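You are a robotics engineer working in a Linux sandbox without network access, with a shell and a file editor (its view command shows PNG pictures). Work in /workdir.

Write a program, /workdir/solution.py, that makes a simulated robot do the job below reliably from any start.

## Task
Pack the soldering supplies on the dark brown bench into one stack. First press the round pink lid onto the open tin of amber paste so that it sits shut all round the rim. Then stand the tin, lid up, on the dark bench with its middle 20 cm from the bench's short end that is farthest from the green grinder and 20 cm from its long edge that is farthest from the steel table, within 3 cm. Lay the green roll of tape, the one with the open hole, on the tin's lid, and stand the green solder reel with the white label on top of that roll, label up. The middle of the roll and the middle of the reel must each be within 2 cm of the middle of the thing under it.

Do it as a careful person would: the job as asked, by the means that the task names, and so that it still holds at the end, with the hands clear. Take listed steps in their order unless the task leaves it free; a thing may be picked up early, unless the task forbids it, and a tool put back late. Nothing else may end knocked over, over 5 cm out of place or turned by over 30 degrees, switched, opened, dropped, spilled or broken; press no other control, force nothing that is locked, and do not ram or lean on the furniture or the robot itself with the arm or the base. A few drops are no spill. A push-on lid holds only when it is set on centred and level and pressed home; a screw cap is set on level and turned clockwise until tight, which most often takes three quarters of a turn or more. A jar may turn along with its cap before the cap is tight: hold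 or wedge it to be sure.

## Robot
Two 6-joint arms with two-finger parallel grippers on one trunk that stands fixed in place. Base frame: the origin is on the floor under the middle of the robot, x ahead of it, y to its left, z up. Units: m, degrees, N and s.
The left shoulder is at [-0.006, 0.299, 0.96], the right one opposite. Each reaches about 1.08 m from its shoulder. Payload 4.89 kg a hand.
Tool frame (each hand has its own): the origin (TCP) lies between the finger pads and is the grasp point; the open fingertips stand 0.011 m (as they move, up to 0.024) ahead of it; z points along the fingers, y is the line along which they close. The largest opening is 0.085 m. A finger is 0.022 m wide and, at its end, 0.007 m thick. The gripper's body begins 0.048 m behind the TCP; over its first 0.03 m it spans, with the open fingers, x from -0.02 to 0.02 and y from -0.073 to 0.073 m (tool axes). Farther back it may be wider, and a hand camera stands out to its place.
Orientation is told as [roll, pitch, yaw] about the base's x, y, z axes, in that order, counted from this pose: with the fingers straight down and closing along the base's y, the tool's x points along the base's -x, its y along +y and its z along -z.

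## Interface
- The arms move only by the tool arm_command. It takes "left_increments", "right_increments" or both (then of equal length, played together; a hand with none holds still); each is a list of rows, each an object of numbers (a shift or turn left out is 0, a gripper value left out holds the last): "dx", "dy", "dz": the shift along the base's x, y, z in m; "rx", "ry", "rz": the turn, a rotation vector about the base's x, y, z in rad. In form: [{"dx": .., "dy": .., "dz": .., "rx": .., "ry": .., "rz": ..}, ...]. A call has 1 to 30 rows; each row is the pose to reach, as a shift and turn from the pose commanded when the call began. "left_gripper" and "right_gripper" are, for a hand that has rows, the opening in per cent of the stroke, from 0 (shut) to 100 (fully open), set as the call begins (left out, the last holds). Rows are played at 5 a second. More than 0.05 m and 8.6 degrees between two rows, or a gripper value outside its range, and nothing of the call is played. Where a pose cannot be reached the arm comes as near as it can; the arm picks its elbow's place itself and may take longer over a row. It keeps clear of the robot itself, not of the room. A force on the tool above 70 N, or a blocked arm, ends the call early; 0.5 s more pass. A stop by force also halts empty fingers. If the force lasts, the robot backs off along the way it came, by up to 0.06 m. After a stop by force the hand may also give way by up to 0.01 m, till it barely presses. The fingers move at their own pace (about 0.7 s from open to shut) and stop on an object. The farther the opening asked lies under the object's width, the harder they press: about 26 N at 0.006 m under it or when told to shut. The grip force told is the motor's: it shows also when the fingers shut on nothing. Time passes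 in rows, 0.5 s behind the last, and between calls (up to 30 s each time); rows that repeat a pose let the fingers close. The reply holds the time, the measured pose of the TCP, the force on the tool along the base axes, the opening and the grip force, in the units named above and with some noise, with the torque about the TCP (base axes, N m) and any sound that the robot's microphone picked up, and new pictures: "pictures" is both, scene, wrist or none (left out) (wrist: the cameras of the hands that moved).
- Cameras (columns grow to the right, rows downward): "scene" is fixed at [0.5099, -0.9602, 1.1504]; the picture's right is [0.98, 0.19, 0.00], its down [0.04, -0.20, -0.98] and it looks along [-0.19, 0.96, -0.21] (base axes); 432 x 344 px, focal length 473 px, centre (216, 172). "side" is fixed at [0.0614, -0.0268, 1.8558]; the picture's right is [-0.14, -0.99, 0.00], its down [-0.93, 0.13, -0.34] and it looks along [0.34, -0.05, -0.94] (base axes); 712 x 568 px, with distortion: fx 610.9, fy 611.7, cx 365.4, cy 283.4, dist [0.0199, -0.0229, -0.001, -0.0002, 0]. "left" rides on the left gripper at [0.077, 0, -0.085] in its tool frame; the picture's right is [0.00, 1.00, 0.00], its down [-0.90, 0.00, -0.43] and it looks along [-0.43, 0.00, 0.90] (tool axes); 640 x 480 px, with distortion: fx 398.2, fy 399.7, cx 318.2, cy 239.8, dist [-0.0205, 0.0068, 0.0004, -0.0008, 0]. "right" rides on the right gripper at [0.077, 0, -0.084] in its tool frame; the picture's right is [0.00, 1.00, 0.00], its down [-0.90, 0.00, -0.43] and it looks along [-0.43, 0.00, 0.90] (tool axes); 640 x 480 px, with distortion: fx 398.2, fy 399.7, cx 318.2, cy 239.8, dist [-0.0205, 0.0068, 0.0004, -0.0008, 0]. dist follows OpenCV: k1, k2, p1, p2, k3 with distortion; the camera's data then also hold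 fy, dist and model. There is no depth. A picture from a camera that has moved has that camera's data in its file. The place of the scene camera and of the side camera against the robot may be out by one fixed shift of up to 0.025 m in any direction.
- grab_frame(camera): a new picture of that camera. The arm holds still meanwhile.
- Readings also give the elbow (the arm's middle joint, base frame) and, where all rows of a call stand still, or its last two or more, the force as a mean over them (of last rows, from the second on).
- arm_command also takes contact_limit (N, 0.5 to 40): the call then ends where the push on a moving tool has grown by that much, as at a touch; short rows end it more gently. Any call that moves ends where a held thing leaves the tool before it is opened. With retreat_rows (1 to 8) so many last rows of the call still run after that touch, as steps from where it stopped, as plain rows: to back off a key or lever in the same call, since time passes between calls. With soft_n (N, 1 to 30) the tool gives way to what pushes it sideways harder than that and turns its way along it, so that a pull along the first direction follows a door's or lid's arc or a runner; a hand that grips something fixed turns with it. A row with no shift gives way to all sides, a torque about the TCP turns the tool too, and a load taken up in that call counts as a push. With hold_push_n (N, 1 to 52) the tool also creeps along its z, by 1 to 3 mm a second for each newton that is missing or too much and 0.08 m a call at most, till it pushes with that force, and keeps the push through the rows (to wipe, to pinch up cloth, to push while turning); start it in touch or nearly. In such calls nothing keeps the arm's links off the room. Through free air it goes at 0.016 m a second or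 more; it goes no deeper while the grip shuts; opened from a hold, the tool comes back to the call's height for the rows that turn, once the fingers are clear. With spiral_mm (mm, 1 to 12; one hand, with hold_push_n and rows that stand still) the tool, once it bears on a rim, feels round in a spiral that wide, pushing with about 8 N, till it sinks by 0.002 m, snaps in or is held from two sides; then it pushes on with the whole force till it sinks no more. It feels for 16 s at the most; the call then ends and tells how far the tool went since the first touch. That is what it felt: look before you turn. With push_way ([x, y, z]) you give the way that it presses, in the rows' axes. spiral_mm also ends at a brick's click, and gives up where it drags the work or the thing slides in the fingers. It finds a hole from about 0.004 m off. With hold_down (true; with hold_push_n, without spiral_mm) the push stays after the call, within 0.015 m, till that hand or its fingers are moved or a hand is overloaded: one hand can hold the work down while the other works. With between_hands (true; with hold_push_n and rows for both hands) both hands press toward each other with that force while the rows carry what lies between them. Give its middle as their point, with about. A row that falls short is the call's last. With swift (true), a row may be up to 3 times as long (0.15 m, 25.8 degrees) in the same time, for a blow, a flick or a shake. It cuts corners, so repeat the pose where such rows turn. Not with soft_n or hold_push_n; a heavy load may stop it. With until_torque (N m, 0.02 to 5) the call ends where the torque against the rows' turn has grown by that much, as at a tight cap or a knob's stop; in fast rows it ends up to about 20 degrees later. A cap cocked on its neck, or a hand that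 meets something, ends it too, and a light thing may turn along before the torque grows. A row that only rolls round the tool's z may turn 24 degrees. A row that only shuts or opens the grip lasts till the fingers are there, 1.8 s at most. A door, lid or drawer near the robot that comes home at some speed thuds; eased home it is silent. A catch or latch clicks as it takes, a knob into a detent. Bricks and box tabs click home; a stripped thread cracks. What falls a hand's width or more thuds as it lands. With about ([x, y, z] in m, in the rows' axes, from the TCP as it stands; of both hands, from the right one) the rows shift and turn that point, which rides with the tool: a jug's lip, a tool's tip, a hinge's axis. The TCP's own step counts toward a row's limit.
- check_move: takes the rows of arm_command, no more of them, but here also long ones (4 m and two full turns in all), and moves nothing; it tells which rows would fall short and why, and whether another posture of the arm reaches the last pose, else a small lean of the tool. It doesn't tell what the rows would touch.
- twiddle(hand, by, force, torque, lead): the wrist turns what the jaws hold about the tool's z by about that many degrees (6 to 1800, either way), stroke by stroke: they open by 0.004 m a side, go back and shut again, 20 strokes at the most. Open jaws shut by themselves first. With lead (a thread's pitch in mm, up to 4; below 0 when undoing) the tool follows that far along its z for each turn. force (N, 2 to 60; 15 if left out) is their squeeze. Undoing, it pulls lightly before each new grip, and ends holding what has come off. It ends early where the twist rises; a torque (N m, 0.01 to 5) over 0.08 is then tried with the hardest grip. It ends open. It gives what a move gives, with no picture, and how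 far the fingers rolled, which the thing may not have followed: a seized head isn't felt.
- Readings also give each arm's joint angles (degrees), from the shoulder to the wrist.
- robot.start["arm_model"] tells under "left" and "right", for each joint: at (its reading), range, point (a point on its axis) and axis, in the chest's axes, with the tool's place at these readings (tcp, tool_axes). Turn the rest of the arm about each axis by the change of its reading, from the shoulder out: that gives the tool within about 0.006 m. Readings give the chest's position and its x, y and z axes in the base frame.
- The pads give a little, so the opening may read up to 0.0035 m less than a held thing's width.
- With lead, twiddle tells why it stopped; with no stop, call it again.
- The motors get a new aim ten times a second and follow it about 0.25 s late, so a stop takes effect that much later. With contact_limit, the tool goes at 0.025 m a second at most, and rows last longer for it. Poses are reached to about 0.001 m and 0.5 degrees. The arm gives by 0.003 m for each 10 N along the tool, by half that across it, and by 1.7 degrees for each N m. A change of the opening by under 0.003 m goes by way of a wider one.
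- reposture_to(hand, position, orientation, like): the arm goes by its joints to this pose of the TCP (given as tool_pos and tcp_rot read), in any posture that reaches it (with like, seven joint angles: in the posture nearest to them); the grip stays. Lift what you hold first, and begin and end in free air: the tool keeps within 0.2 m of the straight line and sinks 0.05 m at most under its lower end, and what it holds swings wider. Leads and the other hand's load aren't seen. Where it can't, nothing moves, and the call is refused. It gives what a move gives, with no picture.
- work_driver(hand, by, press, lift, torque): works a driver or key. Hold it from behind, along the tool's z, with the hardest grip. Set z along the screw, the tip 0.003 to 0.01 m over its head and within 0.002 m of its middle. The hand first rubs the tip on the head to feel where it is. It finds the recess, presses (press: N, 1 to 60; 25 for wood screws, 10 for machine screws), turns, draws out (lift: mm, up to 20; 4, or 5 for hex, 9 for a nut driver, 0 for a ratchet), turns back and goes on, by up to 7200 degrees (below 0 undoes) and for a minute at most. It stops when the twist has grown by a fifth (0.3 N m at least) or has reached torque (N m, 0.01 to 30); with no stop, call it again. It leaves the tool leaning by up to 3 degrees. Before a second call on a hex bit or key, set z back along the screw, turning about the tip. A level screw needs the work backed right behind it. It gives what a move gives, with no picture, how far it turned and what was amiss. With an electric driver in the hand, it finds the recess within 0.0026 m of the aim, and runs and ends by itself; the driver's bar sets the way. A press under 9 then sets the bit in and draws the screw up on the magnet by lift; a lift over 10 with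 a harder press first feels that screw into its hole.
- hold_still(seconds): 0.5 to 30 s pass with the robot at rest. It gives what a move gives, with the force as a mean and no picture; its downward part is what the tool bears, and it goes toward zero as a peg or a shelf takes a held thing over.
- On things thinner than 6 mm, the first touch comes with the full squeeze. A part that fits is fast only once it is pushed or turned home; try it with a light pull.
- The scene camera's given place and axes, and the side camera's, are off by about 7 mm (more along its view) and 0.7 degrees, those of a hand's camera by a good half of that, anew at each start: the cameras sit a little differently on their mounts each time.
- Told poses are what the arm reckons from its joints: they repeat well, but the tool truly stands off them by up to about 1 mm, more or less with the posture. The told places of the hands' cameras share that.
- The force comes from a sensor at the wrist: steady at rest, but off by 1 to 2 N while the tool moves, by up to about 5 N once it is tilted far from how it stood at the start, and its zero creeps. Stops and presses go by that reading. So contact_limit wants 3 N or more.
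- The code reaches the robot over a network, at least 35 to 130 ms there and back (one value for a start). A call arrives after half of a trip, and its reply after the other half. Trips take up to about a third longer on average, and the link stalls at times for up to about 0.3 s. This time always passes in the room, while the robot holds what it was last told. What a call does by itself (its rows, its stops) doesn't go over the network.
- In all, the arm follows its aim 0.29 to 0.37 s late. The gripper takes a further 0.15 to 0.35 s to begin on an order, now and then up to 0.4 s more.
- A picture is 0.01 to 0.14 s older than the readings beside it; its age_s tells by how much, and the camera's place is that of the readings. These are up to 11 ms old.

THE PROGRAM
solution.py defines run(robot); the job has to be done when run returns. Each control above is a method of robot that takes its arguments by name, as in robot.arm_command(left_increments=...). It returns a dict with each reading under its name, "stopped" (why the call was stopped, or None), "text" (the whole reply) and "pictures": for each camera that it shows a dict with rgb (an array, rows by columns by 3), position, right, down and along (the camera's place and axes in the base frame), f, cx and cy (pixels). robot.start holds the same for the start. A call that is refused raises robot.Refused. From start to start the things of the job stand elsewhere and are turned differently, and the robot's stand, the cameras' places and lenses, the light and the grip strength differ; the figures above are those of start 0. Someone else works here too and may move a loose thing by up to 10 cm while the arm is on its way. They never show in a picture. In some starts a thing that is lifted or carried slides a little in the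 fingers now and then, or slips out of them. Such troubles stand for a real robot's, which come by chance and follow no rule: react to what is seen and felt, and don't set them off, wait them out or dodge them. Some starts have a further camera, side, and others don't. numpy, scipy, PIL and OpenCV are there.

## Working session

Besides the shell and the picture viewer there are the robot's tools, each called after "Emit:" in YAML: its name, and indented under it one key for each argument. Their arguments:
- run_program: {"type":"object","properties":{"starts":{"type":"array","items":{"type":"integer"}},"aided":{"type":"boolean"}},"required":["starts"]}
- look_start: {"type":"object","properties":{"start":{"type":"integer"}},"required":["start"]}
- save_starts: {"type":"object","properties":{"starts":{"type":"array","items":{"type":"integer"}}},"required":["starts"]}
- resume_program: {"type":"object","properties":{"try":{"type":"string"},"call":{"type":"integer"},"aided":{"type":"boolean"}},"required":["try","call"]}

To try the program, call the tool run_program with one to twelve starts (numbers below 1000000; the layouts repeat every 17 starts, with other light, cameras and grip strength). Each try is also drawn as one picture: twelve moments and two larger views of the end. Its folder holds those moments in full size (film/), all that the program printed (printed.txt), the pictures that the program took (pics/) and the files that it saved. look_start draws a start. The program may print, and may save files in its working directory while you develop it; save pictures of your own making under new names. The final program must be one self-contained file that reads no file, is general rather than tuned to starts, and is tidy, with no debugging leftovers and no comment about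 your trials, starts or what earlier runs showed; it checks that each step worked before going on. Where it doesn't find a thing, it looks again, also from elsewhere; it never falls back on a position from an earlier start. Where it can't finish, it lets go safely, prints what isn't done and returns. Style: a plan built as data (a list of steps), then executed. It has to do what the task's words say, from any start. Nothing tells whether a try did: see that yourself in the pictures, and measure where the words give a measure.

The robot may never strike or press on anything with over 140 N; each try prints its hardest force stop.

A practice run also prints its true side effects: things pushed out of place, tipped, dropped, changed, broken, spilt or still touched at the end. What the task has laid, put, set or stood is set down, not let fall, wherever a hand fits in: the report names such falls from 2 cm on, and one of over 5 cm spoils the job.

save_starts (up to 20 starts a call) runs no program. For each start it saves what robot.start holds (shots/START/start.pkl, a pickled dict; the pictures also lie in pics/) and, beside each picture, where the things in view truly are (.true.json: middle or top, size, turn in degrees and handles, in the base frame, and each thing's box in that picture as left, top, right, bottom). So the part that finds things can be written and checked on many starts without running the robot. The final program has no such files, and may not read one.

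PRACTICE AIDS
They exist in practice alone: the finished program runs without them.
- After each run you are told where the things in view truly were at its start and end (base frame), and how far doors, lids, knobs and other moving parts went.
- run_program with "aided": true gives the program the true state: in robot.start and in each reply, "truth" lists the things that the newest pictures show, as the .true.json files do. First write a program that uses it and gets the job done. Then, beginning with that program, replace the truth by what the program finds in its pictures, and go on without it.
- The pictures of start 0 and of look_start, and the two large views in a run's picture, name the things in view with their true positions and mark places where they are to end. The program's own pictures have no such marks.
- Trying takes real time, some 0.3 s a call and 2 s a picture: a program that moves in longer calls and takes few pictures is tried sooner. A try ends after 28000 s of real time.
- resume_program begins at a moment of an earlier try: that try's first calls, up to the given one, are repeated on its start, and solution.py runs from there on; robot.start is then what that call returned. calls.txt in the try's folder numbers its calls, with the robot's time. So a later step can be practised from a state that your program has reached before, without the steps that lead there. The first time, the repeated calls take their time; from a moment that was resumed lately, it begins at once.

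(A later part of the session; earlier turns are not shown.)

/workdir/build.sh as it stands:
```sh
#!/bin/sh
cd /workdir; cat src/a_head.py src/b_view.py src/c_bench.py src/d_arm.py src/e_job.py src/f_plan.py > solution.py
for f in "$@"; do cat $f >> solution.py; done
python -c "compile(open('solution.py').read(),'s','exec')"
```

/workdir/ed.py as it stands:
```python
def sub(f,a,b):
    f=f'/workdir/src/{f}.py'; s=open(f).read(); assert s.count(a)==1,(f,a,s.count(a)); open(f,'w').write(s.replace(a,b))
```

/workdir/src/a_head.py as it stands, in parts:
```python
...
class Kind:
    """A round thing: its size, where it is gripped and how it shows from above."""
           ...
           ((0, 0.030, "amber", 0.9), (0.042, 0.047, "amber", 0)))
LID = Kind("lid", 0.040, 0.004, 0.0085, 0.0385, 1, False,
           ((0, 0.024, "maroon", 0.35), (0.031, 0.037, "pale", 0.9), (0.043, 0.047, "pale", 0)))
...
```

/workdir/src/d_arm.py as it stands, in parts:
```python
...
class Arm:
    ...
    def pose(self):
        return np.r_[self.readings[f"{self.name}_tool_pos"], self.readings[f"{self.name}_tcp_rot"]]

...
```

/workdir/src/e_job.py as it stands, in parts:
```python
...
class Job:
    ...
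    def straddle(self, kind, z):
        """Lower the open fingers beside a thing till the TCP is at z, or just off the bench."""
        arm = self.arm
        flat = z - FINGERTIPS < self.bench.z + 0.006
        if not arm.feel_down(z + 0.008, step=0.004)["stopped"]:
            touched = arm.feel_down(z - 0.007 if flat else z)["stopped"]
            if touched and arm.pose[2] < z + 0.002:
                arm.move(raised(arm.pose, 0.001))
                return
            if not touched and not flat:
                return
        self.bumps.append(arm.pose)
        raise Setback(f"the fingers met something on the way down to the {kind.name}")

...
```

```bash
cd /workdir && grep -n "" runs/025_start4/trace.txt | awk '/did not snap/{f=1} f' | head -130 | cut -c1-210
```

```text
111:## Setback: the lid did not snap shut
112:## Step: press the lid onto the tin
113:locate ['lid']
114:    t 122.4 4 {} [0.4124, -0.0436, 1.0114, 0.0, 25.1, 0.0] F [0.3, -1.3, 0.4] w 0.0851 0.0  
115:  pic 18 right [0.412, -0.044, 1.011, 0.0, 25.1, 0.0]
116:   saw {'lid': ([380.9, -43.3, 865.8], 0, [-0.1, -0.3, 1.8]), 'tape': ([237.4, -185.5, 860.5], 0, [-0.6, -0.5, 1.5])} bench 0.8405 1.5
117:pick_up ['lid']
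118:    t 125.5 4 {'right_gripper': 100.0} [0.4127, -0.0436, 1.0113, 0.0, 25.1, 0.1] F [-0.1, -1.1, 0.4] w 0.0851 0.0  
119:    t 129.4 14 {} [0.3811, -0.0432, 0.9744, -0.2, 0.0, 89.8] F [0.7, 0.4, 0.0] w 0.0851 0.1  
120:  pic 19 right [0.381, -0.043, 0.974, -0.2, 0.0, 89.8]
121:   saw {'lid': ([381.0, -44.0, 865.5], 0, [0.0, -1.0, 1.5])} bench 0.8405 1.3
122:    t 132.2 1 {} [0.3803, -0.0443, 0.9636, 0.3, 0.0, 90.3] F [0.6, 0.5, 0.5] w 0.0851 0.0  
123:    t 135.3 12 {'contact_limit': 10} [0.3812, -0.0443, 0.9045, 0.0, 0.0, 89.9] F [0.2, 0.3, 0.6] w 0.0851 0.0  
124:straddle ['lid', 0.874]
125:    t 137.4 6 {'contact_limit': 4.0} [0.381, -0.0443, 0.8815, 0.0, 0.0, 89.9] F [0.7, 0.0, 0.3] w 0.0851 0.0  
126:    t 139.7 8 {'contact_limit': 4.0} [0.3809, -0.0442, 0.8743, 0.0, 0.0, 89.9] F [0.6, 0.1, 0.1] w 0.0851 0.0  
127:  pic 20 right [0.381, -0.044, 0.874, 0.0, 0.0, 89.9]
128:   follow lid (86, 4.4, [-0.4, -5.5, 0.4])
129:    t 142.0 4 {'right_gripper': 83.52941176470588} [0.3815, -0.0433, 0.8777, -0.6, 0.0, 89.8] F [-2.0, -0.7, 8.6] w 0.0728 6.7  
130:## Setback: the fingers missed the lid
131:    t 144.8 4 {'right_gripper': 100.0} [0.3816, -0.0434, 0.8782, -1.0, 0.0, 89.8] F [0.1, 0.0, 0.2] w 0.0851 0.2  
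132:    t 146.5 5 {} [0.3811, -0.0441, 0.8941, 0.0, 0.1, 89.8] F [0.2, 0.2, 0.1] w 0.0851 0.0  
133:    t 147.8 3 {} [0.3808, -0.0441, 0.9744, -0.1, 0.0, 89.8] F [0.2, 0.0, -0.1] w 0.0851 0.0  
134:## Step: press the lid onto the tin
135:locate ['lid']
136:    t 151.9 14 {} [0.4136, -0.0437, 1.0107, -0.2, 24.8, -0.2] F [0.2, -0.9, 0.0] w 0.0851 0.1  
137:  pic 21 right [0.414, -0.044, 1.011, -0.2, 24.8, -0.2]
138:   saw {'lid': ([386.8, -42.6, 865.3], 0, [0.8, -0.6, 1.3]), 'tape': ([238.4, -185.4, 859.9], 0, [0.4, -0.4, 0.9])} bench 0.8405 1.3
139:pick_up ['lid']
140:    t 154.8 4 {'right_gripper': 100.0} [0.4135, -0.0437, 1.0107, -0.2, 24.8, -0.1] F [0.0, -0.8, -0.1] w 0.0851 0.0  
141:    t 157.4 7 {} [0.3864, -0.0426, 0.9741, 0.2, 0.1, 40.1] F [0.7, -0.2, 0.3] w 0.0851 0.1  
142:  pic 22 right [0.386, -0.043, 0.974, 0.2, 0.1, 40.1]
143:   saw {'lid': ([385.4, -43.3, 865.2], 0, [-0.6, -1.3, 1.2])} bench 0.8405 1.4
144:    t 160.1 1 {} [0.3851, -0.044, 0.9631, 0.2, 0.2, 45.0] F [0.5, 0.5, 0.3] w 0.0851 0.0  
145:    t 163.2 12 {'contact_limit': 10} [0.3854, -0.0429, 0.9037, -0.1, -0.1, 45.0] F [0.6, 0.4, 0.4] w 0.0851 0.1  
146:straddle ['lid', 0.8737]
147:    t 165.1 6 {'contact_limit': 4.0} [0.3855, -0.0429, 0.8817, -0.1, -0.1, 45.0] F [0.7, 0.8, 0.2] w 0.0851 0.2  
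148:    t 167.5 8 {'contact_limit': 4.0} [0.3855, -0.0431, 0.8744, -0.1, -0.1, 45.0] F [0.4, 0.4, 0.3] w 0.0851 0.1  
149:  pic 23 right [0.386, -0.043, 0.874, -0.1, -0.1, 45.0]
150:   follow lid (86, 6.5, [-2.5, -5.4, 0.2])
151:    t 169.7 4 {'right_gripper': 83.52941176470588} [0.3856, -0.0411, 0.88, -0.8, -0.2, 44.8] F [0.4, 0.6, 0.2] w 0.0708 0.1 stopped in row 4 (right hand): the held thing left the tool; 
152:## Setback: the fingers missed the lid
153:    t 171.2 4 {} [0.3855, -0.041, 0.9001, -0.7, -0.2, 44.9] F [0.0, 0.7, -0.1] w 0.0708 0.0  
154:    t 172.5 3 {} [0.3843, -0.0403, 0.9803, -0.7, -0.3, 44.9] F [0.4, 0.4, -0.6] w 0.0708 0.0  
155:    t 174.6 4 {'right_gripper': 99.99999999999999} [0.3844, -0.0402, 0.9801, -0.7, -0.3, 44.9] F [0.3, 0.4, -0.2] w 0.0847 0.1  
156:## Step: press the lid onto the tin
157:locate ['lid']
158:    t 177.7 8 {} [0.417, -0.0434, 1.0112, -0.1, 25.1, 0.1] F [-0.7, -0.7, 0.1] w 0.0847 0.1  
159:  pic 24 right [0.417, -0.043, 1.011, -0.1, 25.1, 0.1]
160:   saw {'lid': ([393.2, -47.7, 865.6], 0, [0.2, -0.7, 1.6]), 'tape': ([238.1, -185.0, 860.7], 0, [0.1, -0.0, 1.7])} bench 0.8405 1.5
161:pick_up ['lid']
162:    t 180.8 4 {'right_gripper': 100.0} [0.4171, -0.0437, 1.011, -0.1, 25.1, 0.2] F [0.1, -0.8, -0.1] w 0.0847 0.0  
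163:    t 182.7 4 {} [0.3932, -0.0479, 0.9743, 0.0, 0.1, 9.6] F [0.4, 0.5, -0.1] w 0.0847 0.1  
164:  pic 25 right [0.393, -0.048, 0.974, 0.0, 0.1, 9.6]
165:   saw {'lid': ([392.4, -47.9, 865.1], 0, [-0.6, -0.9, 1.1])} bench 0.8405 1.3
166:    t 185.4 1 {} [0.3922, -0.0483, 0.9634, 0.0, 0.1, 10.1] F [0.2, 0.5, 0.2] w 0.0847 0.0  
167:    t 188.5 12 {'contact_limit': 10} [0.3931, -0.0473, 0.9035, 0.0, 0.1, 10.1] F [0.6, 0.3, 0.2] w 0.0847 0.2  
168:    t 189.4 1 {'contact_limit': 10} [0.3918, -0.0482, 0.9033, 0.0, -0.4, 10.0] F [0.4, 0.3, -0.4] w 0.0847 0.0  
169:straddle ['lid', 0.8736]
170:    t 191.4 6 {'contact_limit': 4.0} [0.392, -0.0482, 0.8815, 0.0, -0.4, 10.1] F [0.7, 0.3, 0.2] w 0.0847 0.0  
171:    t 193.7 8 {'contact_limit': 4.0} [0.3917, -0.0481, 0.8744, 0.0, -0.5, 10.1] F [0.5, 0.4, 0.2] w 0.0847 0.0  
172:  pic 26 right [0.392, -0.048, 0.874, 0.0, -0.5, 10.1]
173:   follow lid (80, 6.2, [-5.5, -5.4, 2.0])
174:    t 195.8 4 {'right_gripper': 83.52941176470588} [0.3926, -0.0476, 0.8775, 0.5, -0.5, 10.1] F [0.0, -1.2, 8.8] w 0.0724 5.9  
175:## Setback: the fingers missed the lid
176:    t 198.7 4 {'right_gripper': 100.0} [0.3926, -0.0479, 0.8784, 0.8, -0.4, 10.1] F [0.7, 0.4, 0.0] w 0.0851 0.1  
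177:    t 200.4 5 {} [0.392, -0.0478, 0.8935, 0.3, -0.4, 10.1] F [0.3, 0.6, 0.1] w 0.0851 0.0  
178:    t 201.8 3 {} [0.3917, -0.0486, 0.9745, 0.3, -0.5, 10.1] F [0.3, 0.2, -0.1] w 0.0851 0.1  
179:## Step: press the lid onto the tin
180:locate ['lid']
181:    t 203.8 4 {} [0.4234, -0.0478, 1.0109, -0.3, 25.1, -0.4] F [-0.3, -1.1, 0.2] w 0.0851 0.0  
182:  pic 27 right [0.423, -0.048, 1.011, -0.3, 25.1, -0.4]
183:   saw {'lid': ([392.5, -43.6, 865.5], 0, [0.5, -0.6, 1.5]), 'tape': ([238.0, -185.0, 860.9], 0, [0.0, -0.0, 1.9])} bench 0.8405 1.7
184:pick_up ['lid']
185:    t 207.1 4 {'right_gripper': 100.0} [0.4235, -0.0478, 1.0106, -0.3, 25.2, -0.4] F [0.2, -0.8, 0.4] w 0.0851 0.0  
186:    t 209.4 6 {} [0.3928, -0.0435, 0.9739, 0.1, -0.2, 30.4] F [0.5, 0.5, 0.1] w 0.0851 0.0  
187:  pic 28 right [0.393, -0.044, 0.974, 0.1, -0.2, 30.4]
188:   saw {'lid': ([391.6, -44.1, 865.0], 0, [-0.4, -1.1, 1.0])} bench 0.8405 1.9
189:    t 212.9 1 {} [0.3915, -0.0446, 0.9636, 0.1, -0.2, 29.9] F [0.6, -0.1, 0.2] w 0.0851 0.0  
190:    t 216.2 13 {'contact_limit': 10} [0.3919, -0.0441, 0.9034, -0.1, 0.5, 29.9] F [0.2, 0.4, 0.4] w 0.0851 0.0  
191:straddle ['lid', 0.8735]
192:    t 218.1 6 {'contact_limit': 4.0} [0.3919, -0.0438, 0.8816, -0.1, 0.5, 29.9] F [0.2, 0.2, 0.3] w 0.0851 0.0  
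193:    t 220.6 9 {'contact_limit': 4.0} [0.3923, -0.0435, 0.8732, -0.1, 0.5, 29.9] F [0.6, 0.3, 0.2] w 0.0851 0.1  
194:  pic 29 right [0.392, -0.044, 0.873, -0.1, 0.5, 29.9]
195:   follow lid (92, 0.5, [1.5, 0.9, -2.3])
196:    t 222.8 4 {'right_gripper': 83.52941176470588} [0.3922, -0.0435, 0.8736, -0.1, 0.5, 29.9] F [0.3, 0.3, 0.6] w 0.0792 38.7  
197:    t 224.3 4 {} [0.392, -0.0437, 0.8855, -0.1, 0.5, 29.9] F [0.3, -0.1, -0.5] w 0.0792 38.7  
198:   load [-0.9, -0.0, 10.4] [0.5, -0.6]
199:bring_over [[0.38, -0.05, 0.8609], 'open tin']
200:   route foot heights [40, 40, 40, 40, 40]
201:    t 228.3 5 {} [0.4376, -0.0007, 0.8945, -0.5, 0.5, 40.0] F [0.6, 0.1, 0.0] w 0.0792 38.3  
202:  pic 30 right [0.438, -0.001, 0.894, -0.5, 0.5, 40.0]
203:   follow lid (89, 0.1, [0.0, 0.1, -0.1])
204:   load [-1.0, 0.1, 10.6] [0.6, -0.4]
205:   saw {'open tin': ([387.9, -51.7, 860.9], 0, [-0.1, -0.7, 0.9])} bench 0.8405 1.2
206:   route foot heights [40, 40, 40, 40, 40]
207:    t 232.6 5 {} [0.3875, -0.0529, 0.8954, -0.5, 0.4, 40.0] F [0.1, 0.4, 0.2] w 0.0792 39.3  
208:    t 233.9 3 {'contact_limit': 6} [0.3875, -0.0519, 0.8838, -0.5, 0.5, 40.0] F [0.2, 0.5, 0.2] w 0.0792 38.9  
209:  pic 31 right [0.388, -0.052, 0.884, -0.5, 0.5, 40.0]
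210:   follow lid (88, 0.1, [-0.0, 0.0, -0.1])
211:   load [-1.0, 0.1, 10.6] [0.6, -0.5]
212:    t 235.0 1 {} [0.3873, -0.0519, 0.8815, -0.5, 0.4, 40.0] F [0.3, 0.4, -0.3] w 0.0792 39.2  
213:touch_down [0.8609]
214:    t 237.6 30 {'contact_limit': 4.0} [0.3868, -0.0522, 0.8749, -0.2, 0.8, 40.0] F [0.6, 0.6, 1.0] w 0.0792 38.8 stopped in row 10 (right hand): the force on the tool change 
215:    t 241.7 17 {'contact_limit': 20} [0.3873, -0.0514, 0.8737, -0.2, 0.8, 40.0] F [-2.4, 0.0, 17.5] w 0.0792 39.0  ['heard: snap']
216:let_go []
217:    t 244.1 4 {'right_gripper': 100.0} [0.3873, -0.0515, 0.8738, -0.1, 0.8, 40.0] F [0.9, 0.1, 0.1] w 0.0851 0.0  
218:    t 245.8 5 {} [0.3874, -0.0517, 0.887, -0.5, 1.0, 40.0] F [0.5, 0.5, 0.0] w 0.0851 0.1  
219:    t 247.1 3 {} [0.3874, -0.0508, 0.9663, -0.5, 0.8, 40.0] F [0.3, 1.0, 0.2] w 0.0851 0.1  
220:locate ['lid']
221:    t 249.3 7 {} [0.4202, -0.0508, 1.0118, -0.1, 25.0, -0.1] F [-0.5, -0.6, 0.4] w 0.0851 0.0  
222:  pic 32 right [0.42, -0.051, 1.012, -0.1, 25.0, -0.1]
223:   saw {'lid': ([387.5, -51.3, 865.8], 0, [0.5, -0.3, 1.8]), 'tape': ([237.8, -185.0, 860.1], 0, [-0.2, -0.0, 1.1])} bench 0.8405 0.9
224:## Step: stand the tin on its spot
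225:    t 252.6 7 {} [0.4486, -0.1998, 1.2804, 0.1, 24.9, 0.0] F [-0.4, -1.1, 0.0] w 0.0851 0.0  
226:  pic 33 right [0.449, -0.2, 1.28, 0.1, 24.9, 0.0]
227:   saw {'tape': ([240.8, -185.9, 869.8], 0, [2.8, -0.9, 10.8]), 'reel': ([235.5, 171.0, 883.2], 0, [4.5, -9.0, 11.2]), 'shut tin': ([387.7, -54.1, 870.8], 0, [0.7, -3.1, 6.8])} bench 0.8405 0.5
228:locate ['shut tin']
229:    t 255.8 7 {} [0.4194, -0.0545, 1.0105, -0.3, 25.3, 0.1] F [0.1, -0.8, 0.2] w 0.0851 0.0  
230:  pic 34 right [0.419, -0.054, 1.01, -0.3, 25.3, 0.1]
231:   saw {'tape': ([238.3, -185.5, 859.9], 0, [0.3, -0.5, 0.9]), 'shut tin': ([388.1, -51.7, 865.8], 0, [1.1, -0.7, 1.8])} bench 0.8405 0.7
232:pick_up ['shut tin']
233:    t 258.2 4 {'right_gripper': 100.0} [0.4197, -0.0546, 1.0108, -0.1, 25.1, 0.0] F [0.0, -0.7, 0.4] w 0.0851 0.2  
234:    t 260.1 4 {} [0.3882, -0.0515, 0.9631, 0.3, 0.1, 0.0] F [0.8, 0.4, 0.1] w 0.0851 0.0  
235:  pic 35 right [0.388, -0.052, 0.963, 0.3, 0.1, 0.0]
236:   saw {'shut tin': ([386.8, -51.5, 865.2], 0, [-0.2, -0.5, 1.2])} bench 0.8405 0.7
237:    t 262.1 1 {} [0.3869, -0.0516, 0.9524, -0.2, 0.0, 0.1] F [0.2, 0.4, 0.7] w 0.0851 0.0  
238:    t 265.4 13 {'contact_limit': 10} [0.3865, -0.0513, 0.8923, -0.2, 0.0, 0.1] F [0.4, 0.1, 0.3] w 0.0851 0.0  
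239:straddle ['shut tin', 0.8622]
240:    t 267.3 6 {'contact_limit': 4.0} [0.3866, -0.051, 0.8702, -0.2, 0.0, 0.1] F [0.8, 0.5, 0.0] w 0.0851 0.1  
```

```bash
cd /workdir && cp -r src old/src_v5a && python - <<'E'
from ed import sub
sub('a_head','LID = Kind("lid", 0.040, 0.004, 0.0085,','LID = Kind("lid", 0.040, 0.004, 0.007,')
sub('e_job','if touched and arm.pose[2] < z + 0.002:','if touched and arm.pose[2] < z + 0.0035:')
open('src/e_job.py','a').write('\n\n')
E
cat scen.py; cat inj.py | head -70; ./build.sh dbg.py inj.py scen.py
```

```text
_SCEN={11:{'lid':[('off',8,0)],'reel':[('drop',36,160)]},14:{'reel':[('drop',37,310)]},4:{'lid':[('off',5,90)],'reel':[('drop',42,90)]},1:{'reel':[('drop',33,90)]},6:{'reel':[('drop',55,0)]},2:{'lid':[('drop',15,0)],'reel':[('drop',36,180)]}}


# ======== fault injection, development only
_TINS={11:(0.402,-0.325),10:(0.343,0.027),1:(0.509,-0.321),2:(0.568,-0.196),3:(0.399,0.019),4:(0.38,-0.049),5:(0.435,0.061),6:(0.551,-0.248),7:(0.442,-0.14),8:(0.391,-0.144),0:(0.423,-0.229),9:(0.266,-0.118),12:(0.429,-0.154),14:(0.646,-0.071)}
_Q={}
_bo=Job.bring_over
def bring_over(self,foot,base=None):
    if not _Q:
        c=_TR['flux tin']['centre']; s=min(_TINS,key=lambda s:norm(np.array(_TINS[s])-c[:2])); _Q.update({'s':s,**_SCEN.get(s,{})})
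    foot=_bo(self,foot,base); load=self.load; q=_Q.get(load.kind.name)
    if q and (base or load.kind is SHUT_TIN):
        how,r,a=q.pop(0); off=at_height(r*0.001*heading(a),0); yaw=self.arm.pose[5]
        print('inject',load.kind.name,how,r,a) if False else print(f'inject {load.kind.name} {how} {r} {a}')
        if how=='off': self.haul(load.pose_for(foot+off+0.006*UP,yaw),step=0.01,within=0.0004)
        else:
            self.haul(load.pose_for(foot+off+0.014*UP,yaw),step=0.01); self.arm.set_opening(0.085); self.check_grip()
    return foot
Job.bring_over=bring_over
```

```bash
cd /workdir && cat > scen.py <<'E'
_SCEN={11:{'lid':[('off',8,0)]},14:{'lid':[('off',4,200)]},4:{'lid':[('off',5,90)]},1:{'lid':[('off',6,270)]},6:{'lid':[('off',12,45)]},2:{'lid':[('drop',15,0)]}}
E
./build.sh dbg.py inj.py scen.py
```

```text
(no output)
```

Emit:
run_program:
  starts: [4,130,14,1,6,2]
  aided: true

```text
start 4: the program ran to its end; ended at 414 s after 312 calls; force stops 0; side effects: none; picture: runs/026_start4/film.png
truly, at the start (base frame, m): flux tin middle [0.38, -0.049, 0.85], turned 113.0 degrees; side bench top [0.4, -0.02, 0.84], turned 90.0 degrees; insulating tape middle [0.238, -0.185, 0.849], turned 157.0 degrees; flux tin lid middle [0.3, 0.095, 0.842], turned 90.0 degrees; solder reel middle [0.231, 0.196, 0.856], turned 90.0 degrees; power supply cord middle [0.587, 0.227, 0.852]; soldering station cord middle [0.802, 0.378, 0.854]; power supply plug middle [0.67, -0.15, 0.88], turned -180.0 degrees; tape measure middle [0.3, 0.275, 0.873], turned 90.0 degrees; soldering station plug middle [0.81, -0.15, 0.88], turned 180.0 degrees; grinder cord middle [0.98, 0.006, 0.857]
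truly, at the end (base frame, m): flux tin middle [0.399, -0.148, 0.85], turned -152.0 degrees; side bench top [0.4, -0.02, 0.84], turned 90.0 degrees; insulating tape middle [0.399, -0.148, 0.873], turned 37.0 degrees; flux tin lid middle [0.399, -0.148, 0.862], turned -65.0 degrees; solder reel middle [0.398, -0.161, 0.899], turned -90.0 degrees
inject lid off 5 90
Setback: the lid did not snap shut
Setback: the fingers missed the lid
Setback: the fingers missed the lid
The stack is done.

start 130: the program ran to its end; ended at 332 s after 252 calls; force stops 0; side effects: none; picture: runs/026_start130/film.png
truly, at the start (base frame, m): flux tin middle [0.402, -0.325, 0.85], turned -38.0 degrees; side bench top [0.4, -0.07, 0.84], turned 90.0 degrees; insulating tape middle [0.24, -0.167, 0.849], turned -88.0 degrees; flux tin lid middle [0.3, -0.006, 0.842], turned 90.0 degrees; solder reel middle [0.464, 0.091, 0.856], turned 90.0 degrees; power supply cord middle [0.587, 0.177, 0.852]; tape measure middle [0.3, 0.174, 0.873], turned 90.0 degrees; power supply plug middle [0.67, -0.2, 0.88], turned -180.0 degrees
truly, at the end (base frame, m): flux tin middle [0.394, -0.202, 0.85], turned -117.0 degrees; side bench top [0.4, -0.07, 0.84], turned 90.0 degrees; insulating tape middle [0.394, -0.203, 0.873], turned 32.0 degrees; flux tin lid middle [0.394, -0.202, 0.862], turned 141.0 degrees; solder reel middle [0.386, -0.213, 0.899], turned -130.0 degrees
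inject lid off 8 0
Setback: the lid did not snap shut
The stack is done.

start 14: the program ran to its end; ended at 381 s after 336 calls; force stops 0; side effects: none; picture: runs/026_start14/film.png
truly, at the start (base frame, m): flux tin middle [0.646, -0.071, 0.85], turned 17.0 degrees; side bench top [0.6, 0.08, 0.84], turned 90.0 degrees; insulating tape middle [0.512, -0.172, 0.849], turned -137.0 degrees; flux tin lid middle [0.5, 0.044, 0.842], turned 90.0 degrees; solder reel middle [0.638, 0.183, 0.856], turned 90.0 degrees; tape measure middle [0.5, 0.224, 0.873], turned 90.0 degrees; power supply cord middle [0.787, 0.327, 0.852]; power supply plug middle [0.87, -0.05, 0.88], turned -180.0 degrees
truly, at the end (base frame, m): flux tin middle [0.601, -0.05, 0.85], turned 12.0 degrees; side bench top [0.6, 0.08, 0.84], turned 90.0 degrees; insulating tape middle [0.598, -0.05, 0.873], turned 114.0 degrees; flux tin lid middle [0.598, -0.05, 0.862], turned -180.0 degrees; solder reel middle [0.589, -0.058, 0.899], turned -138.0 degrees
inject lid off 4 200
Setback: the reel is not between the fingers
Setback: the reel slipped out of the fingers
Setback: the right hand cannot get there
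The stack is done.

start 1: the program ran to its end; ended at 321 s after 253 calls; force stops 0; side effects: none; picture: runs/026_start1/film.png
truly, at the start (base frame, m): flux tin middle [0.509, -0.321, 0.85], turned 73.0 degrees; side bench top [0.4, -0.07, 0.84], turned 90.0 degrees; insulating tape middle [0.382, -0.323, 0.849], turned 175.0 degrees; flux tin lid middle [0.3, -0.105, 0.842], turned 90.0 degrees; solder reel middle [0.468, 0.129, 0.856], turned 90.0 degrees; power supply plug middle [0.67, -0.2, 0.88], turned -180.0 degrees; power supply cord middle [0.587, 0.177, 0.852]; tape measure middle [0.3, 0.075, 0.873], turned 90.0 degrees; soldering station plug middle [0.81, -0.2, 0.88], turned -180.0 degrees
truly, at the end (base frame, m): flux tin middle [0.401, -0.198, 0.85], turned 37.0 degrees; side bench top [0.4, -0.07, 0.84], turned 90.0 degrees; insulating tape middle [0.401, -0.198, 0.873], turned 90.0 degrees; flux tin lid middle [0.401, -0.198, 0.862], turned -131.0 degrees; solder reel middle [0.395, -0.207, 0.899], turned -125.0 degrees
inject lid off 6 270
Setback: the lid did not snap shut
The stack is done.

start 6: the program ran to its end; ended at 330 s after 248 calls; force stops 0; side effects: none; picture: runs/026_start6/film.png
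truly, at the start (base frame, m): flux tin middle [0.551, -0.248, 0.85], turned 1.0 degrees; side bench top [0.45, -0.07, 0.84], turned 90.0 degrees; insulating tape middle [0.356, -0.276, 0.849], turned 14.0 degrees; flux tin lid middle [0.35, -0.091, 0.842], turned 90.0 degrees; solder reel middle [0.494, 0.071, 0.856], turned 90.0 degrees; tape measure middle [0.35, 0.089, 0.873], turned 90.0 degrees; power supply cord middle [0.637, 0.177, 0.852]; power supply plug middle [0.72, -0.2, 0.88], turned -180.0 degrees
truly, at the end (base frame, m): flux tin middle [0.451, -0.201, 0.85], turned -14.0 degrees; side bench top [0.45, -0.07, 0.84], turned 90.0 degrees; insulating tape middle [0.451, -0.201, 0.873], turned -105.0 degrees; flux tin lid middle [0.451, -0.201, 0.862], turned -125.0 degrees; solder reel middle [0.445, -0.21, 0.899], turned -125.0 degrees
inject lid off 12 45
Setback: the lid did not snap shut
The stack is done.

start 2: the program ran to its end; ended at 304 s after 232 calls; force stops 0; side effects: none; picture: runs/026_start2/film.png
truly, at the start (base frame, m): flux tin middle [0.568, -0.196, 0.85], turned -144.0 degrees; side bench top [0.45, -0.02, 0.84], turned 90.0 degrees; insulating tape middle [0.349, -0.071, 0.849], turned 166.0 degrees; flux tin lid middle [0.35, 0.037, 0.842], turned 90.0 degrees; solder reel middle [0.426, 0.092, 0.856], turned 90.0 degrees; power supply cord middle [0.637, 0.227, 0.852]; power supply plug middle [0.72, -0.15, 0.88], turned -180.0 degrees; tape measure middle [0.35, 0.217, 0.873], turned 90.0 degrees; soldering station cord middle [0.852, 0.378, 0.854]; soldering station plug middle [0.86, -0.15, 0.88], turned 180.0 degrees
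truly, at the end (base frame, m): flux tin middle [0.448, -0.151, 0.85], turned -154.0 degrees; side bench top [0.45, -0.02, 0.84], turned 90.0 degrees; insulating tape middle [0.449, -0.151, 0.875], turned -75.0 degrees; flux tin lid middle [0.449, -0.151, 0.863], turned 149.0 degrees; solder reel middle [0.445, -0.163, 0.9], turned -104.0 degrees
inject lid drop 15 0
Setback: the lid slipped out of the fingers
The stack is done.
```

```bash
cd /workdir && grep -n "" runs/026_start2/trace.txt | awk '/inject/{f=1} f' | head -120 | cut -c1-220
```

```text
80:## inject lid drop 15 0
81:    t 83.9 2 {} [0.5839, -0.1984, 0.8884, 0.2, -0.8, 114.9] F [-0.3, -0.4, 0.2] w 0.0796 19.1  
82:    t 85.8 4 {'right_gripper': 99.99999999999999} [0.5839, -0.1984, 0.8884, 0.2, -0.8, 114.9] F [-0.1, -0.1, 0.1] w 0.0853 0.1  
83:## Setback: the lid slipped out of the fingers
84:    t 87.4 4 {} [0.5845, -0.1984, 0.9087, 0.1, -0.8, 114.9] F [-0.1, -0.1, 0.2] w 0.0853 0.1  
85:    t 88.8 3 {} [0.5851, -0.1994, 0.9892, 0.1, -0.8, 114.9] F [-0.2, -0.1, -0.1] w 0.0853 0.2  
86:## Step: press the lid onto the tin
87:locate ['lid']
88:    t 93.8 17 {} [0.6144, -0.1964, 1.01, 0.2, 25.4, 0.3] F [-1.5, -1.7, -0.4] w 0.0853 0.1  
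89:  pic 17 right [0.614, -0.196, 1.01, 0.2, 25.4, 0.3]
90:   saw {'lid': ([583.3, -196.7, 864.3], 0, [0.3, 0.3, 0.3])} bench 0.8399 1.4
91:pick_up ['lid']
92:    t 96.8 4 {'right_gripper': 100.0} [0.6145, -0.1968, 1.0098, 0.3, 25.4, 0.3] F [-1.5, -1.6, -0.6] w 0.0853 0.1  
93:    t 98.9 4 {} [0.5836, -0.1964, 0.9716, -0.2, -0.2, -5.1] F [0.1, 0.1, 0.1] w 0.0853 0.1  
94:  pic 18 right [0.584, -0.196, 0.972, -0.2, -0.2, -5.1]
95:   saw {'lid': ([582.7, -197.2, 863.8], 0, [-0.3, -0.2, -0.2])} bench 0.8399 1.5
96:    t 102.0 1 {} [0.5822, -0.197, 0.9602, 0.3, 0.0, -5.0] F [-0.3, 0.2, 0.1] w 0.0853 0.2  
97:    t 105.1 12 {'contact_limit': 10} [0.5825, -0.1974, 0.9013, -0.2, 0.0, -5.0] F [-0.4, 0.1, 0.3] w 0.0853 0.1  
98:straddle ['lid', 0.8708]
99:    t 107.1 6 {'contact_limit': 4.0} [0.5826, -0.1971, 0.879, -0.2, 0.0, -5.0] F [0.0, 0.0, 0.4] w 0.0853 0.1  
100:    t 109.7 9 {'contact_limit': 4.0} [0.5829, -0.1972, 0.8707, -0.2, -0.1, -5.0] F [-0.1, -0.3, 0.3] w 0.0853 0.0  
101:  pic 19 right [0.583, -0.197, 0.871, -0.2, -0.1, -5.0]
102:   follow lid (98, 0.1, [1.4, 0.3, -1.8])
103:    t 111.9 4 {'right_gripper': 83.52941176470588} [0.5829, -0.1972, 0.8708, -0.2, -0.1, -5.0] F [0.0, -0.4, 0.5] w 0.0792 17.3  
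104:    t 113.4 4 {} [0.5827, -0.1971, 0.8823, -0.2, -0.1, -5.0] F [0.0, 0.0, 0.1] w 0.0792 17.5  
105:   load [-1.1, 0.0, 8.7] [-0.2, -0.1]
106:bring_over [[0.5678, -0.196, 0.8601], 'open tin']
107:   route foot heights [78, 78, 78, 78, 78, 78, 78, 78, 78]
108:    t 118.6 11 {} [0.6163, -0.2545, 0.9309, -0.3, -0.3, -49.9] F [-0.1, 0.2, 0.3] w 0.0792 17.1  
109:  pic 20 right [0.616, -0.254, 0.931, -0.3, -0.3, -49.9]
110:   follow lid (84, 0.8, [0.1, -0.2, -0.2])
111:   load [-1.3, -0.0, 8.8] [-0.1, 0.5]
112:   saw {'open tin': ([567.6, -196.1, 860.0], 0, [-0.4, -0.1, -0.0])} bench 0.8399 1.2
113:   route foot heights [78, 78, 78, 78, 53, 46, 40]
114:    t 123.5 8 {} [0.5667, -0.1952, 0.8927, 0.8, 0.0, -50.0] F [-0.1, -0.2, -0.1] w 0.0792 17.5  
115:    t 124.9 3 {'contact_limit': 6} [0.5665, -0.1955, 0.8802, 0.7, 0.0, -50.0] F [-0.3, 0.2, 0.4] w 0.0792 17.3  
116:  pic 21 right [0.566, -0.196, 0.88, 0.7, 0.0, -50.0]
117:   follow lid (84, 0.4, [0.0, 0.2, -0.0])
118:   load [-1.2, 0.1, 8.9] [-0.2, 0.4]
119:    t 126.2 1 {} [0.567, -0.1953, 0.8794, 0.1, -0.2, -50.0] F [-0.1, -0.1, 0.1] w 0.0792 16.7  
120:touch_down [0.86]
121:    t 128.9 30 {'contact_limit': 4.0} [0.5673, -0.1947, 0.8723, 0.0, -0.2, -50.0] F [-0.4, 0.0, 0.9] w 0.0792 17.3 stopped in row 11 (right hand): the force on the tool change 
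122:    t 133.1 17 {'contact_limit': 20} [0.5674, -0.1946, 0.869, 0.3, -0.3, -49.9] F [-0.6, -0.3, 12.3] w 0.0788 17.3  
123:let_go []
124:    t 135.5 4 {'right_gripper': 100.0} [0.5674, -0.1946, 0.8693, 0.3, -0.4, -49.9] F [-0.3, 0.1, 0.2] w 0.0853 0.1  ['heard: snap']
125:    t 137.1 4 {} [0.5669, -0.1945, 0.8838, 0.3, -0.4, -49.9] F [-0.1, -0.1, 0.1] w 0.0853 0.0  
126:    t 138.4 3 {} [0.5666, -0.1948, 0.9642, 0.1, -0.2, -49.9] F [-0.1, 0.2, 0.3] w 0.0853 0.0  
127:locate ['lid']
128:    t 141.0 8 {} [0.5991, -0.1951, 1.0103, 0.2, 24.9, 0.1] F [-1.1, -1.3, -0.9] w 0.0853 0.1  
129:  pic 22 right [0.599, -0.195, 1.01, 0.2, 24.9, 0.1]
130:   saw {'lid': ([567.7, -195.1, 866.3], 0, [-0.3, -0.1, 1.3])} bench 0.8399 1.3
131:## Step: stand the tin on its spot
132:    t 144.7 7 {} [0.4496, -0.2003, 1.2805, -0.5, 24.9, -0.3] F [-1.0, -1.2, -0.9] w 0.0853 0.1  
133:  pic 23 right [0.45, -0.2, 1.28, -0.5, 24.9, -0.3]
134:   saw {'tape': ([348.7, -73.8, 867.6], 0, [-0.3, -2.8, 8.6]), 'reel': ([424.5, 71.9, 876.5], 0, [-1.5, -4.1, 4.5]), 'shut tin': ([564.3, -195.5, 871.1], 0, [-3.7, -0.5, 6.1])} bench 0.8399 0.7
135:locate ['shut tin']
136:    t 148.4 7 {} [0.5959, -0.1955, 1.0108, 0.1, 25.3, 0.0] F [-1.4, -1.0, -0.2] w 0.0853 0.0  
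137:  pic 24 right [0.596, -0.196, 1.011, 0.1, 25.3, 0.0]
138:   saw {'shut tin': ([567.4, -194.7, 867.2], 0, [-0.6, 0.3, 2.2])} bench 0.8399 0.9
139:pick_up ['shut tin']
140:    t 151.0 4 {'right_gripper': 100.0} [0.5959, -0.1955, 1.0101, 0.1, 25.1, 0.0] F [-1.5, -1.5, -0.2] w 0.0853 0.1  
141:    t 153.0 4 {} [0.5671, -0.1945, 0.9643, 0.0, 0.0, 0.0] F [-0.1, 0.1, 0.5] w 0.0853 0.2  
142:  pic 25 right [0.567, -0.194, 0.964, 0.0, 0.0, 0.0]
143:   saw {'shut tin': ([567.2, -195.2, 864.8], 0, [-0.8, -0.2, -0.2])} bench 0.8399 1.0
144:    t 155.5 1 {} [0.5674, -0.1954, 0.9515, 0.0, 0.0, 0.0] F [-0.3, 0.3, -0.1] w 0.0853 0.1  
145:    t 158.7 12 {'contact_limit': 10} [0.5672, -0.1954, 0.8926, 0.0, 0.0, 0.0] F [0.0, -0.5, 0.2] w 0.0853 0.1  
146:straddle ['shut tin', 0.8618]
147:    t 160.8 6 {'contact_limit': 4.0} [0.5677, -0.1954, 0.8691, 0.0, 0.0, 0.0] F [-0.3, -0.2, 0.4] w 0.0853 0.0  
148:    t 163.2 8 {'contact_limit': 4.0} [0.5678, -0.1952, 0.8618, 0.0, 0.0, 0.0] F [-0.3, 0.1, 0.4] w 0.0853 0.1  
149:  pic 26 right [0.568, -0.195, 0.862, 0.0, 0.0, 0.0]
150:   follow shut tin (92, 0.2, [1.6, 0.9, -1.5])
151:    t 165.4 4 {'right_gripper': 83.52941176470588} [0.5678, -0.1951, 0.8622, 0.1, 0.0, 0.0] F [-0.2, 0.0, 0.6] w 0.0792 16.8  
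152:    t 166.9 4 {} [0.5675, -0.1955, 0.874, 0.1, 0.0, 0.0] F [-0.1, -0.2, -0.8] w 0.0792 17.0  
153:   load [-1.0, 0.0, -1.5] [0.1, -0.1]
154:bring_over [[0.4493, -0.1506, 0.8399]]
155:   route foot heights [40, 40, 40, 40, 40]
156:    t 171.3 6 {} [0.5238, -0.1637, 0.9023, -0.1, 0.1, -10.0] F [-0.3, -0.2, -0.6] w 0.0792 16.9  
157:  pic 27 right [0.524, -0.164, 0.902, -0.1, 0.1, -10.0]
158:   follow shut tin (83, 0.1, [-0.1, 0.3, -0.3])
159:   load [-0.9, 0.2, -1.2] [-0.0, -0.1]
160:   saw {} bench 0.8399 0.7
161:   route foot heights [40, 40, 40, 40, 40]
162:    t 175.2 5 {} [0.4487, -0.1506, 0.9024, -0.1, 0.1, -9.9] F [-0.1, 0.1, -0.6] w 0.0792 17.5  
163:    t 177.3 7 {'contact_limit': 6} [0.4484, -0.1508, 0.8713, -0.1, 0.1, -10.0] F [0.0, -0.4, -0.2] w 0.0792 17.0  
164:  pic 28 right [0.448, -0.151, 0.871, -0.1, 0.1, -10.0]
165:   follow shut tin (82, 0.4, [-0.1, 0.0, 0.2])
166:   load [-0.7, 0.2, -1.4] [-0.3, -0.1]
167:    t 178.5 1 {} [0.4484, -0.1507, 0.869, 0.1, -0.4, -10.0] F [-0.2, -0.1, -0.3] w 0.0792 16.9  
168:touch_down [0.8399]
169:    t 180.9 30 {'contact_limit': 4.0} [0.4485, -0.1505, 0.8624, 0.1, -0.3, -10.0] F [-0.2, -0.1, 0.6] w 0.0792 17.2 stopped in row 9 (right hand): the force on the tool changed 
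170:let_go []
171:    t 182.8 4 {'right_gripper': 100.0} [0.4485, -0.1505, 0.8624, 0.1, -0.3, -9.9] F [-0.4, 0.0, 0.7] w 0.0853 0.2  
172:    t 184.6 5 {} [0.4485, -0.1507, 0.8816, 0.1, -0.3, -9.9] F [-0.1, 0.1, 0.3] w 0.0853 0.0  
173:    t 186.0 3 {} [0.4483, -0.1505, 0.9618, 0.1, -0.4, -10.0] F [-0.2, 0.2, 0.4] w 0.0853 0.0  
174:inspect_stack []
175:    t 187.7 4 {} [0.48, -0.1508, 1.0108, -0.1, 24.6, -0.2] F [-1.1, -1.8, -0.5] w 0.0853 0.0  
176:  pic 29 right [0.48, -0.151, 1.011, -0.1, 24.6, -0.2]
177:   saw {'tape': ([348.1, -71.0, 859.1], 0, [-0.9, -0.0, 0.1]), 'shut tin': ([447.8, -150.6, 866.6], 0, [-1.2, 0.4, 1.6])} bench 0.8399 0.8
178:## Step: lay the tape on the lid
179:locate ['tape']
180:    t 190.7 3 {} [0.3801, -0.0708, 1.01, -0.3, 25.2, -0.2] F [-1.4, -1.5, -0.6] w 0.0853 0.1  
181:  pic 30 right [0.38, -0.071, 1.01, -0.3, 25.2, -0.2]
182:   saw {'tape': ([348.9, -71.3, 858.9], 0, [-0.1, -0.3, -0.1]), 'shut tin': ([448.1, -150.1, 865.0], 0, [-0.9, 0.9, 0.0])} bench 0.8399 1.4
183:locate ['shut tin']
184:    t 193.8 3 {} [0.4798, -0.1502, 1.0108, 0.3, 25.1, 0.5] F [-1.2, -1.2, -0.2] w 0.0853 0.1  
185:  pic 31 right [0.48, -0.15, 1.011, 0.3, 25.1, 0.5]
186:   saw {'tape': ([348.5, -71.2, 858.9], 0, [-0.5, -0.2, -0.1]), 'shut tin': ([448.3, -150.8, 866.3], 0, [-0.7, 0.2, 1.3])} bench 0.8399 0.8
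187:pick_up ['tape']
188:    t 196.7 4 {'right_gripper': 91.76470588235293} [0.4797, -0.15, 1.0107, 0.2, 25.0, 0.5] F [-1.2, -1.4, -0.6] w 0.0784 0.1  
189:    t 198.7 4 {} [0.3488, -0.0708, 0.9618, 0.1, 0.0, -0.2] F [-0.3, 0.4, 0.3] w 0.0784 0.1  
190:  pic 32 right [0.349, -0.071, 0.962, 0.1, 0.0, -0.2]
191:   saw {'tape': ([348.9, -70.9, 858.9], 0, [-0.1, 0.1, -0.1]), 'reel': ([425.3, 75.9, 870.6], 0, [-0.7, -0.1, -1.4]), 'shut tin': ([447.8, -150.0, 864.2], 0, [-1.2, 1.0, -0.8])} bench 0.8399 1.4
192:    t 201.8 1 {} [0.3491, -0.0711, 0.9523, 0.2, 0.1, -0.2] F [-0.2, 0.0, 0.8] w 0.0784 0.0  
193:    t 205.2 13 {'contact_limit': 10} [0.3488, -0.071, 0.8914, -0.2, 0.1, 0.2] F [-0.5, -0.1, 0.6] w 0.0784 0.0  
194:straddle ['tape', 0.8619]
195:    t 207.1 6 {'contact_limit': 4.0} [0.349, -0.0707, 0.87, -0.2, 0.1, 0.2] F [-0.3, -0.2, 0.5] w 0.0784 0.0  
196:    t 209.7 9 {'contact_limit': 4.0} [0.3489, -0.0708, 0.862, -0.2, 0.1, 0.2] F [-0.1, -0.3, 0.6] w 0.0784 0.3  
197:  pic 33 right [0.349, -0.071, 0.862, -0.2, 0.1, 0.2]
198:   follow tape (120, 0.2, [0.5, 0.1, 0.5])
199:    t 212.5 4 {'right_gripper': 62.35294117647058} [0.3489, -0.0708, 0.8619, -0.2, 0.1, 0.2] F [-0.2, 0.0, 0.2] w 0.06 15.2  
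```

```bash
cd /workdir && grep -n "" runs/026_start4/trace.txt | awk '/did not snap/{f=1} f' | head -62 | cut -c1-200 | grep -v "pic\|{}"
```

```text
105:## Setback: the lid did not snap shut
106:## Step: press the lid onto the tin
107:locate ['lid']
110:   saw {'lid': ([379.4, -44.3, 864.3], 0, [-0.6, -0.3, 0.3]), 'tape': ([237.3, -185.9, 858.7], 0, [-0.7, -0.9, -0.3])} bench 0.8393 1.6
112:    t 121.8 4 {'right_gripper': 100.0} [0.4115, -0.0441, 1.0103, 0.1, 25.0, -0.1] F [-0.3, -1.0, 0.5] w 0.0851 0.1  
115:   saw {'lid': ([379.7, -43.7, 867.4], 0, [-0.3, 0.3, 3.4])} bench 0.8393 1.9
117:    t 131.8 12 {'contact_limit': 10} [0.3803, -0.0439, 0.9047, -0.1, 0.0, -80.1] F [0.4, 0.3, 0.3] w 0.0851 0.0  
118:straddle ['lid', 0.8744]
119:    t 133.7 6 {'contact_limit': 4.0} [0.3805, -0.0439, 0.8821, -0.1, 0.0, -80.1] F [0.6, 0.1, 0.3] w 0.0851 0.1  
120:    t 136.1 8 {'contact_limit': 4.0} [0.3803, -0.0439, 0.8748, -0.1, 0.0, -80.2] F [0.6, 0.0, 0.4] w 0.0851 0.0  
122:   follow lid (99, 1.7, [0.5, -1.5, -5.5])
123:    t 138.2 4 {'right_gripper': 83.52941176470588} [0.3817, -0.0435, 0.8779, -0.3, 0.1, -80.2] F [1.8, 0.6, 7.3] w 0.0724 5.7  
124:## Setback: the fingers missed the lid
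125:    t 141.0 4 {'right_gripper': 100.0} [0.3815, -0.0433, 0.8787, -0.4, 0.0, -80.2] F [0.3, 0.0, -0.2] w 0.0851 0.1  
128:## Step: press the lid onto the tin
129:locate ['lid']
132:   saw {'lid': ([377.7, -44.8, 864.2], 0, [-0.3, -0.8, 0.2]), 'tape': ([237.9, -185.9, 858.4], 0, [-0.1, -0.9, -0.6])} bench 0.8393 1.6
134:    t 151.1 4 {'right_gripper': 100.0} [0.4112, -0.0442, 1.0099, 0.2, 25.1, 0.0] F [0.2, -1.0, 0.1] w 0.0851 0.0  
137:   saw {'lid': ([377.1, -44.3, 867.7], 0, [-0.9, -0.3, 3.7]), 'tape': ([238.1, -185.4, 859.4], 0, [0.1, -0.4, 0.4])} bench 0.8393 2.2
139:    t 160.9 13 {'contact_limit': 10} [0.3771, -0.0447, 0.9047, -0.1, 0.0, -54.9] F [0.5, 0.1, 0.8] w 0.0851 0.0  
140:straddle ['lid', 0.8747]
141:    t 162.9 6 {'contact_limit': 4.0} [0.377, -0.0447, 0.8826, -0.1, 0.0, -54.9] F [0.8, 0.4, 0.1] w 0.0851 0.0  
142:    t 165.2 8 {'contact_limit': 4.0} [0.3769, -0.0446, 0.8748, -0.1, 0.0, -54.9] F [0.6, 0.5, 0.3] w 0.0851 0.1  
144:   follow lid (93, 2.2, [0.9, -1.2, -6.1])
145:    t 167.5 4 {'right_gripper': 83.52941176470588} [0.3767, -0.044, 0.8783, 0.7, -0.1, -54.9] F [-0.8, -0.7, 7.5] w 0.0704 7.2  
146:## Setback: the fingers missed the lid
147:    t 170.3 4 {'right_gripper': 100.0} [0.3767, -0.0441, 0.8792, 1.0, -0.1, -54.9] F [0.5, 0.4, -0.2] w 0.0851 0.0  
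150:## Step: press the lid onto the tin
151:locate ['lid']
154:   saw {'lid': ([381.8, -41.3, 864.5], 0, [-0.2, -0.3, 0.5]), 'tape': ([237.7, -185.8, 858.7], 0, [-0.3, -0.8, -0.3])} bench 0.8393 1.3
156:    t 179.3 4 {'right_gripper': 100.0} [0.4084, -0.0438, 1.0103, 0.1, 24.9, -0.1] F [-0.1, -0.7, 0.4] w 0.0851 0.1  
159:   saw {'lid': ([382.3, -42.2, 864.5], 0, [0.3, -1.2, 0.5])} bench 0.8393 1.4
161:    t 189.4 13 {'contact_limit': 10} [0.3824, -0.0424, 0.9008, -0.1, 0.1, 75.2] F [0.5, 0.1, 0.6] w 0.0851 0.0  
162:straddle ['lid', 0.8715]
163:    t 191.4 6 {'contact_limit': 4.0} [0.3825, -0.0421, 0.8802, -0.1, 0.1, 75.2] F [0.3, 0.1, -0.3] w 0.0851 0.0  
164:    t 193.9 9 {'contact_limit': 4.0} [0.3826, -0.0422, 0.8715, -0.1, 0.1, 75.2] F [0.7, 0.7, 0.5] w 0.0851 0.2  
166:   follow lid (90, 6.0, [-0.5, -5.6, -0.7])
```

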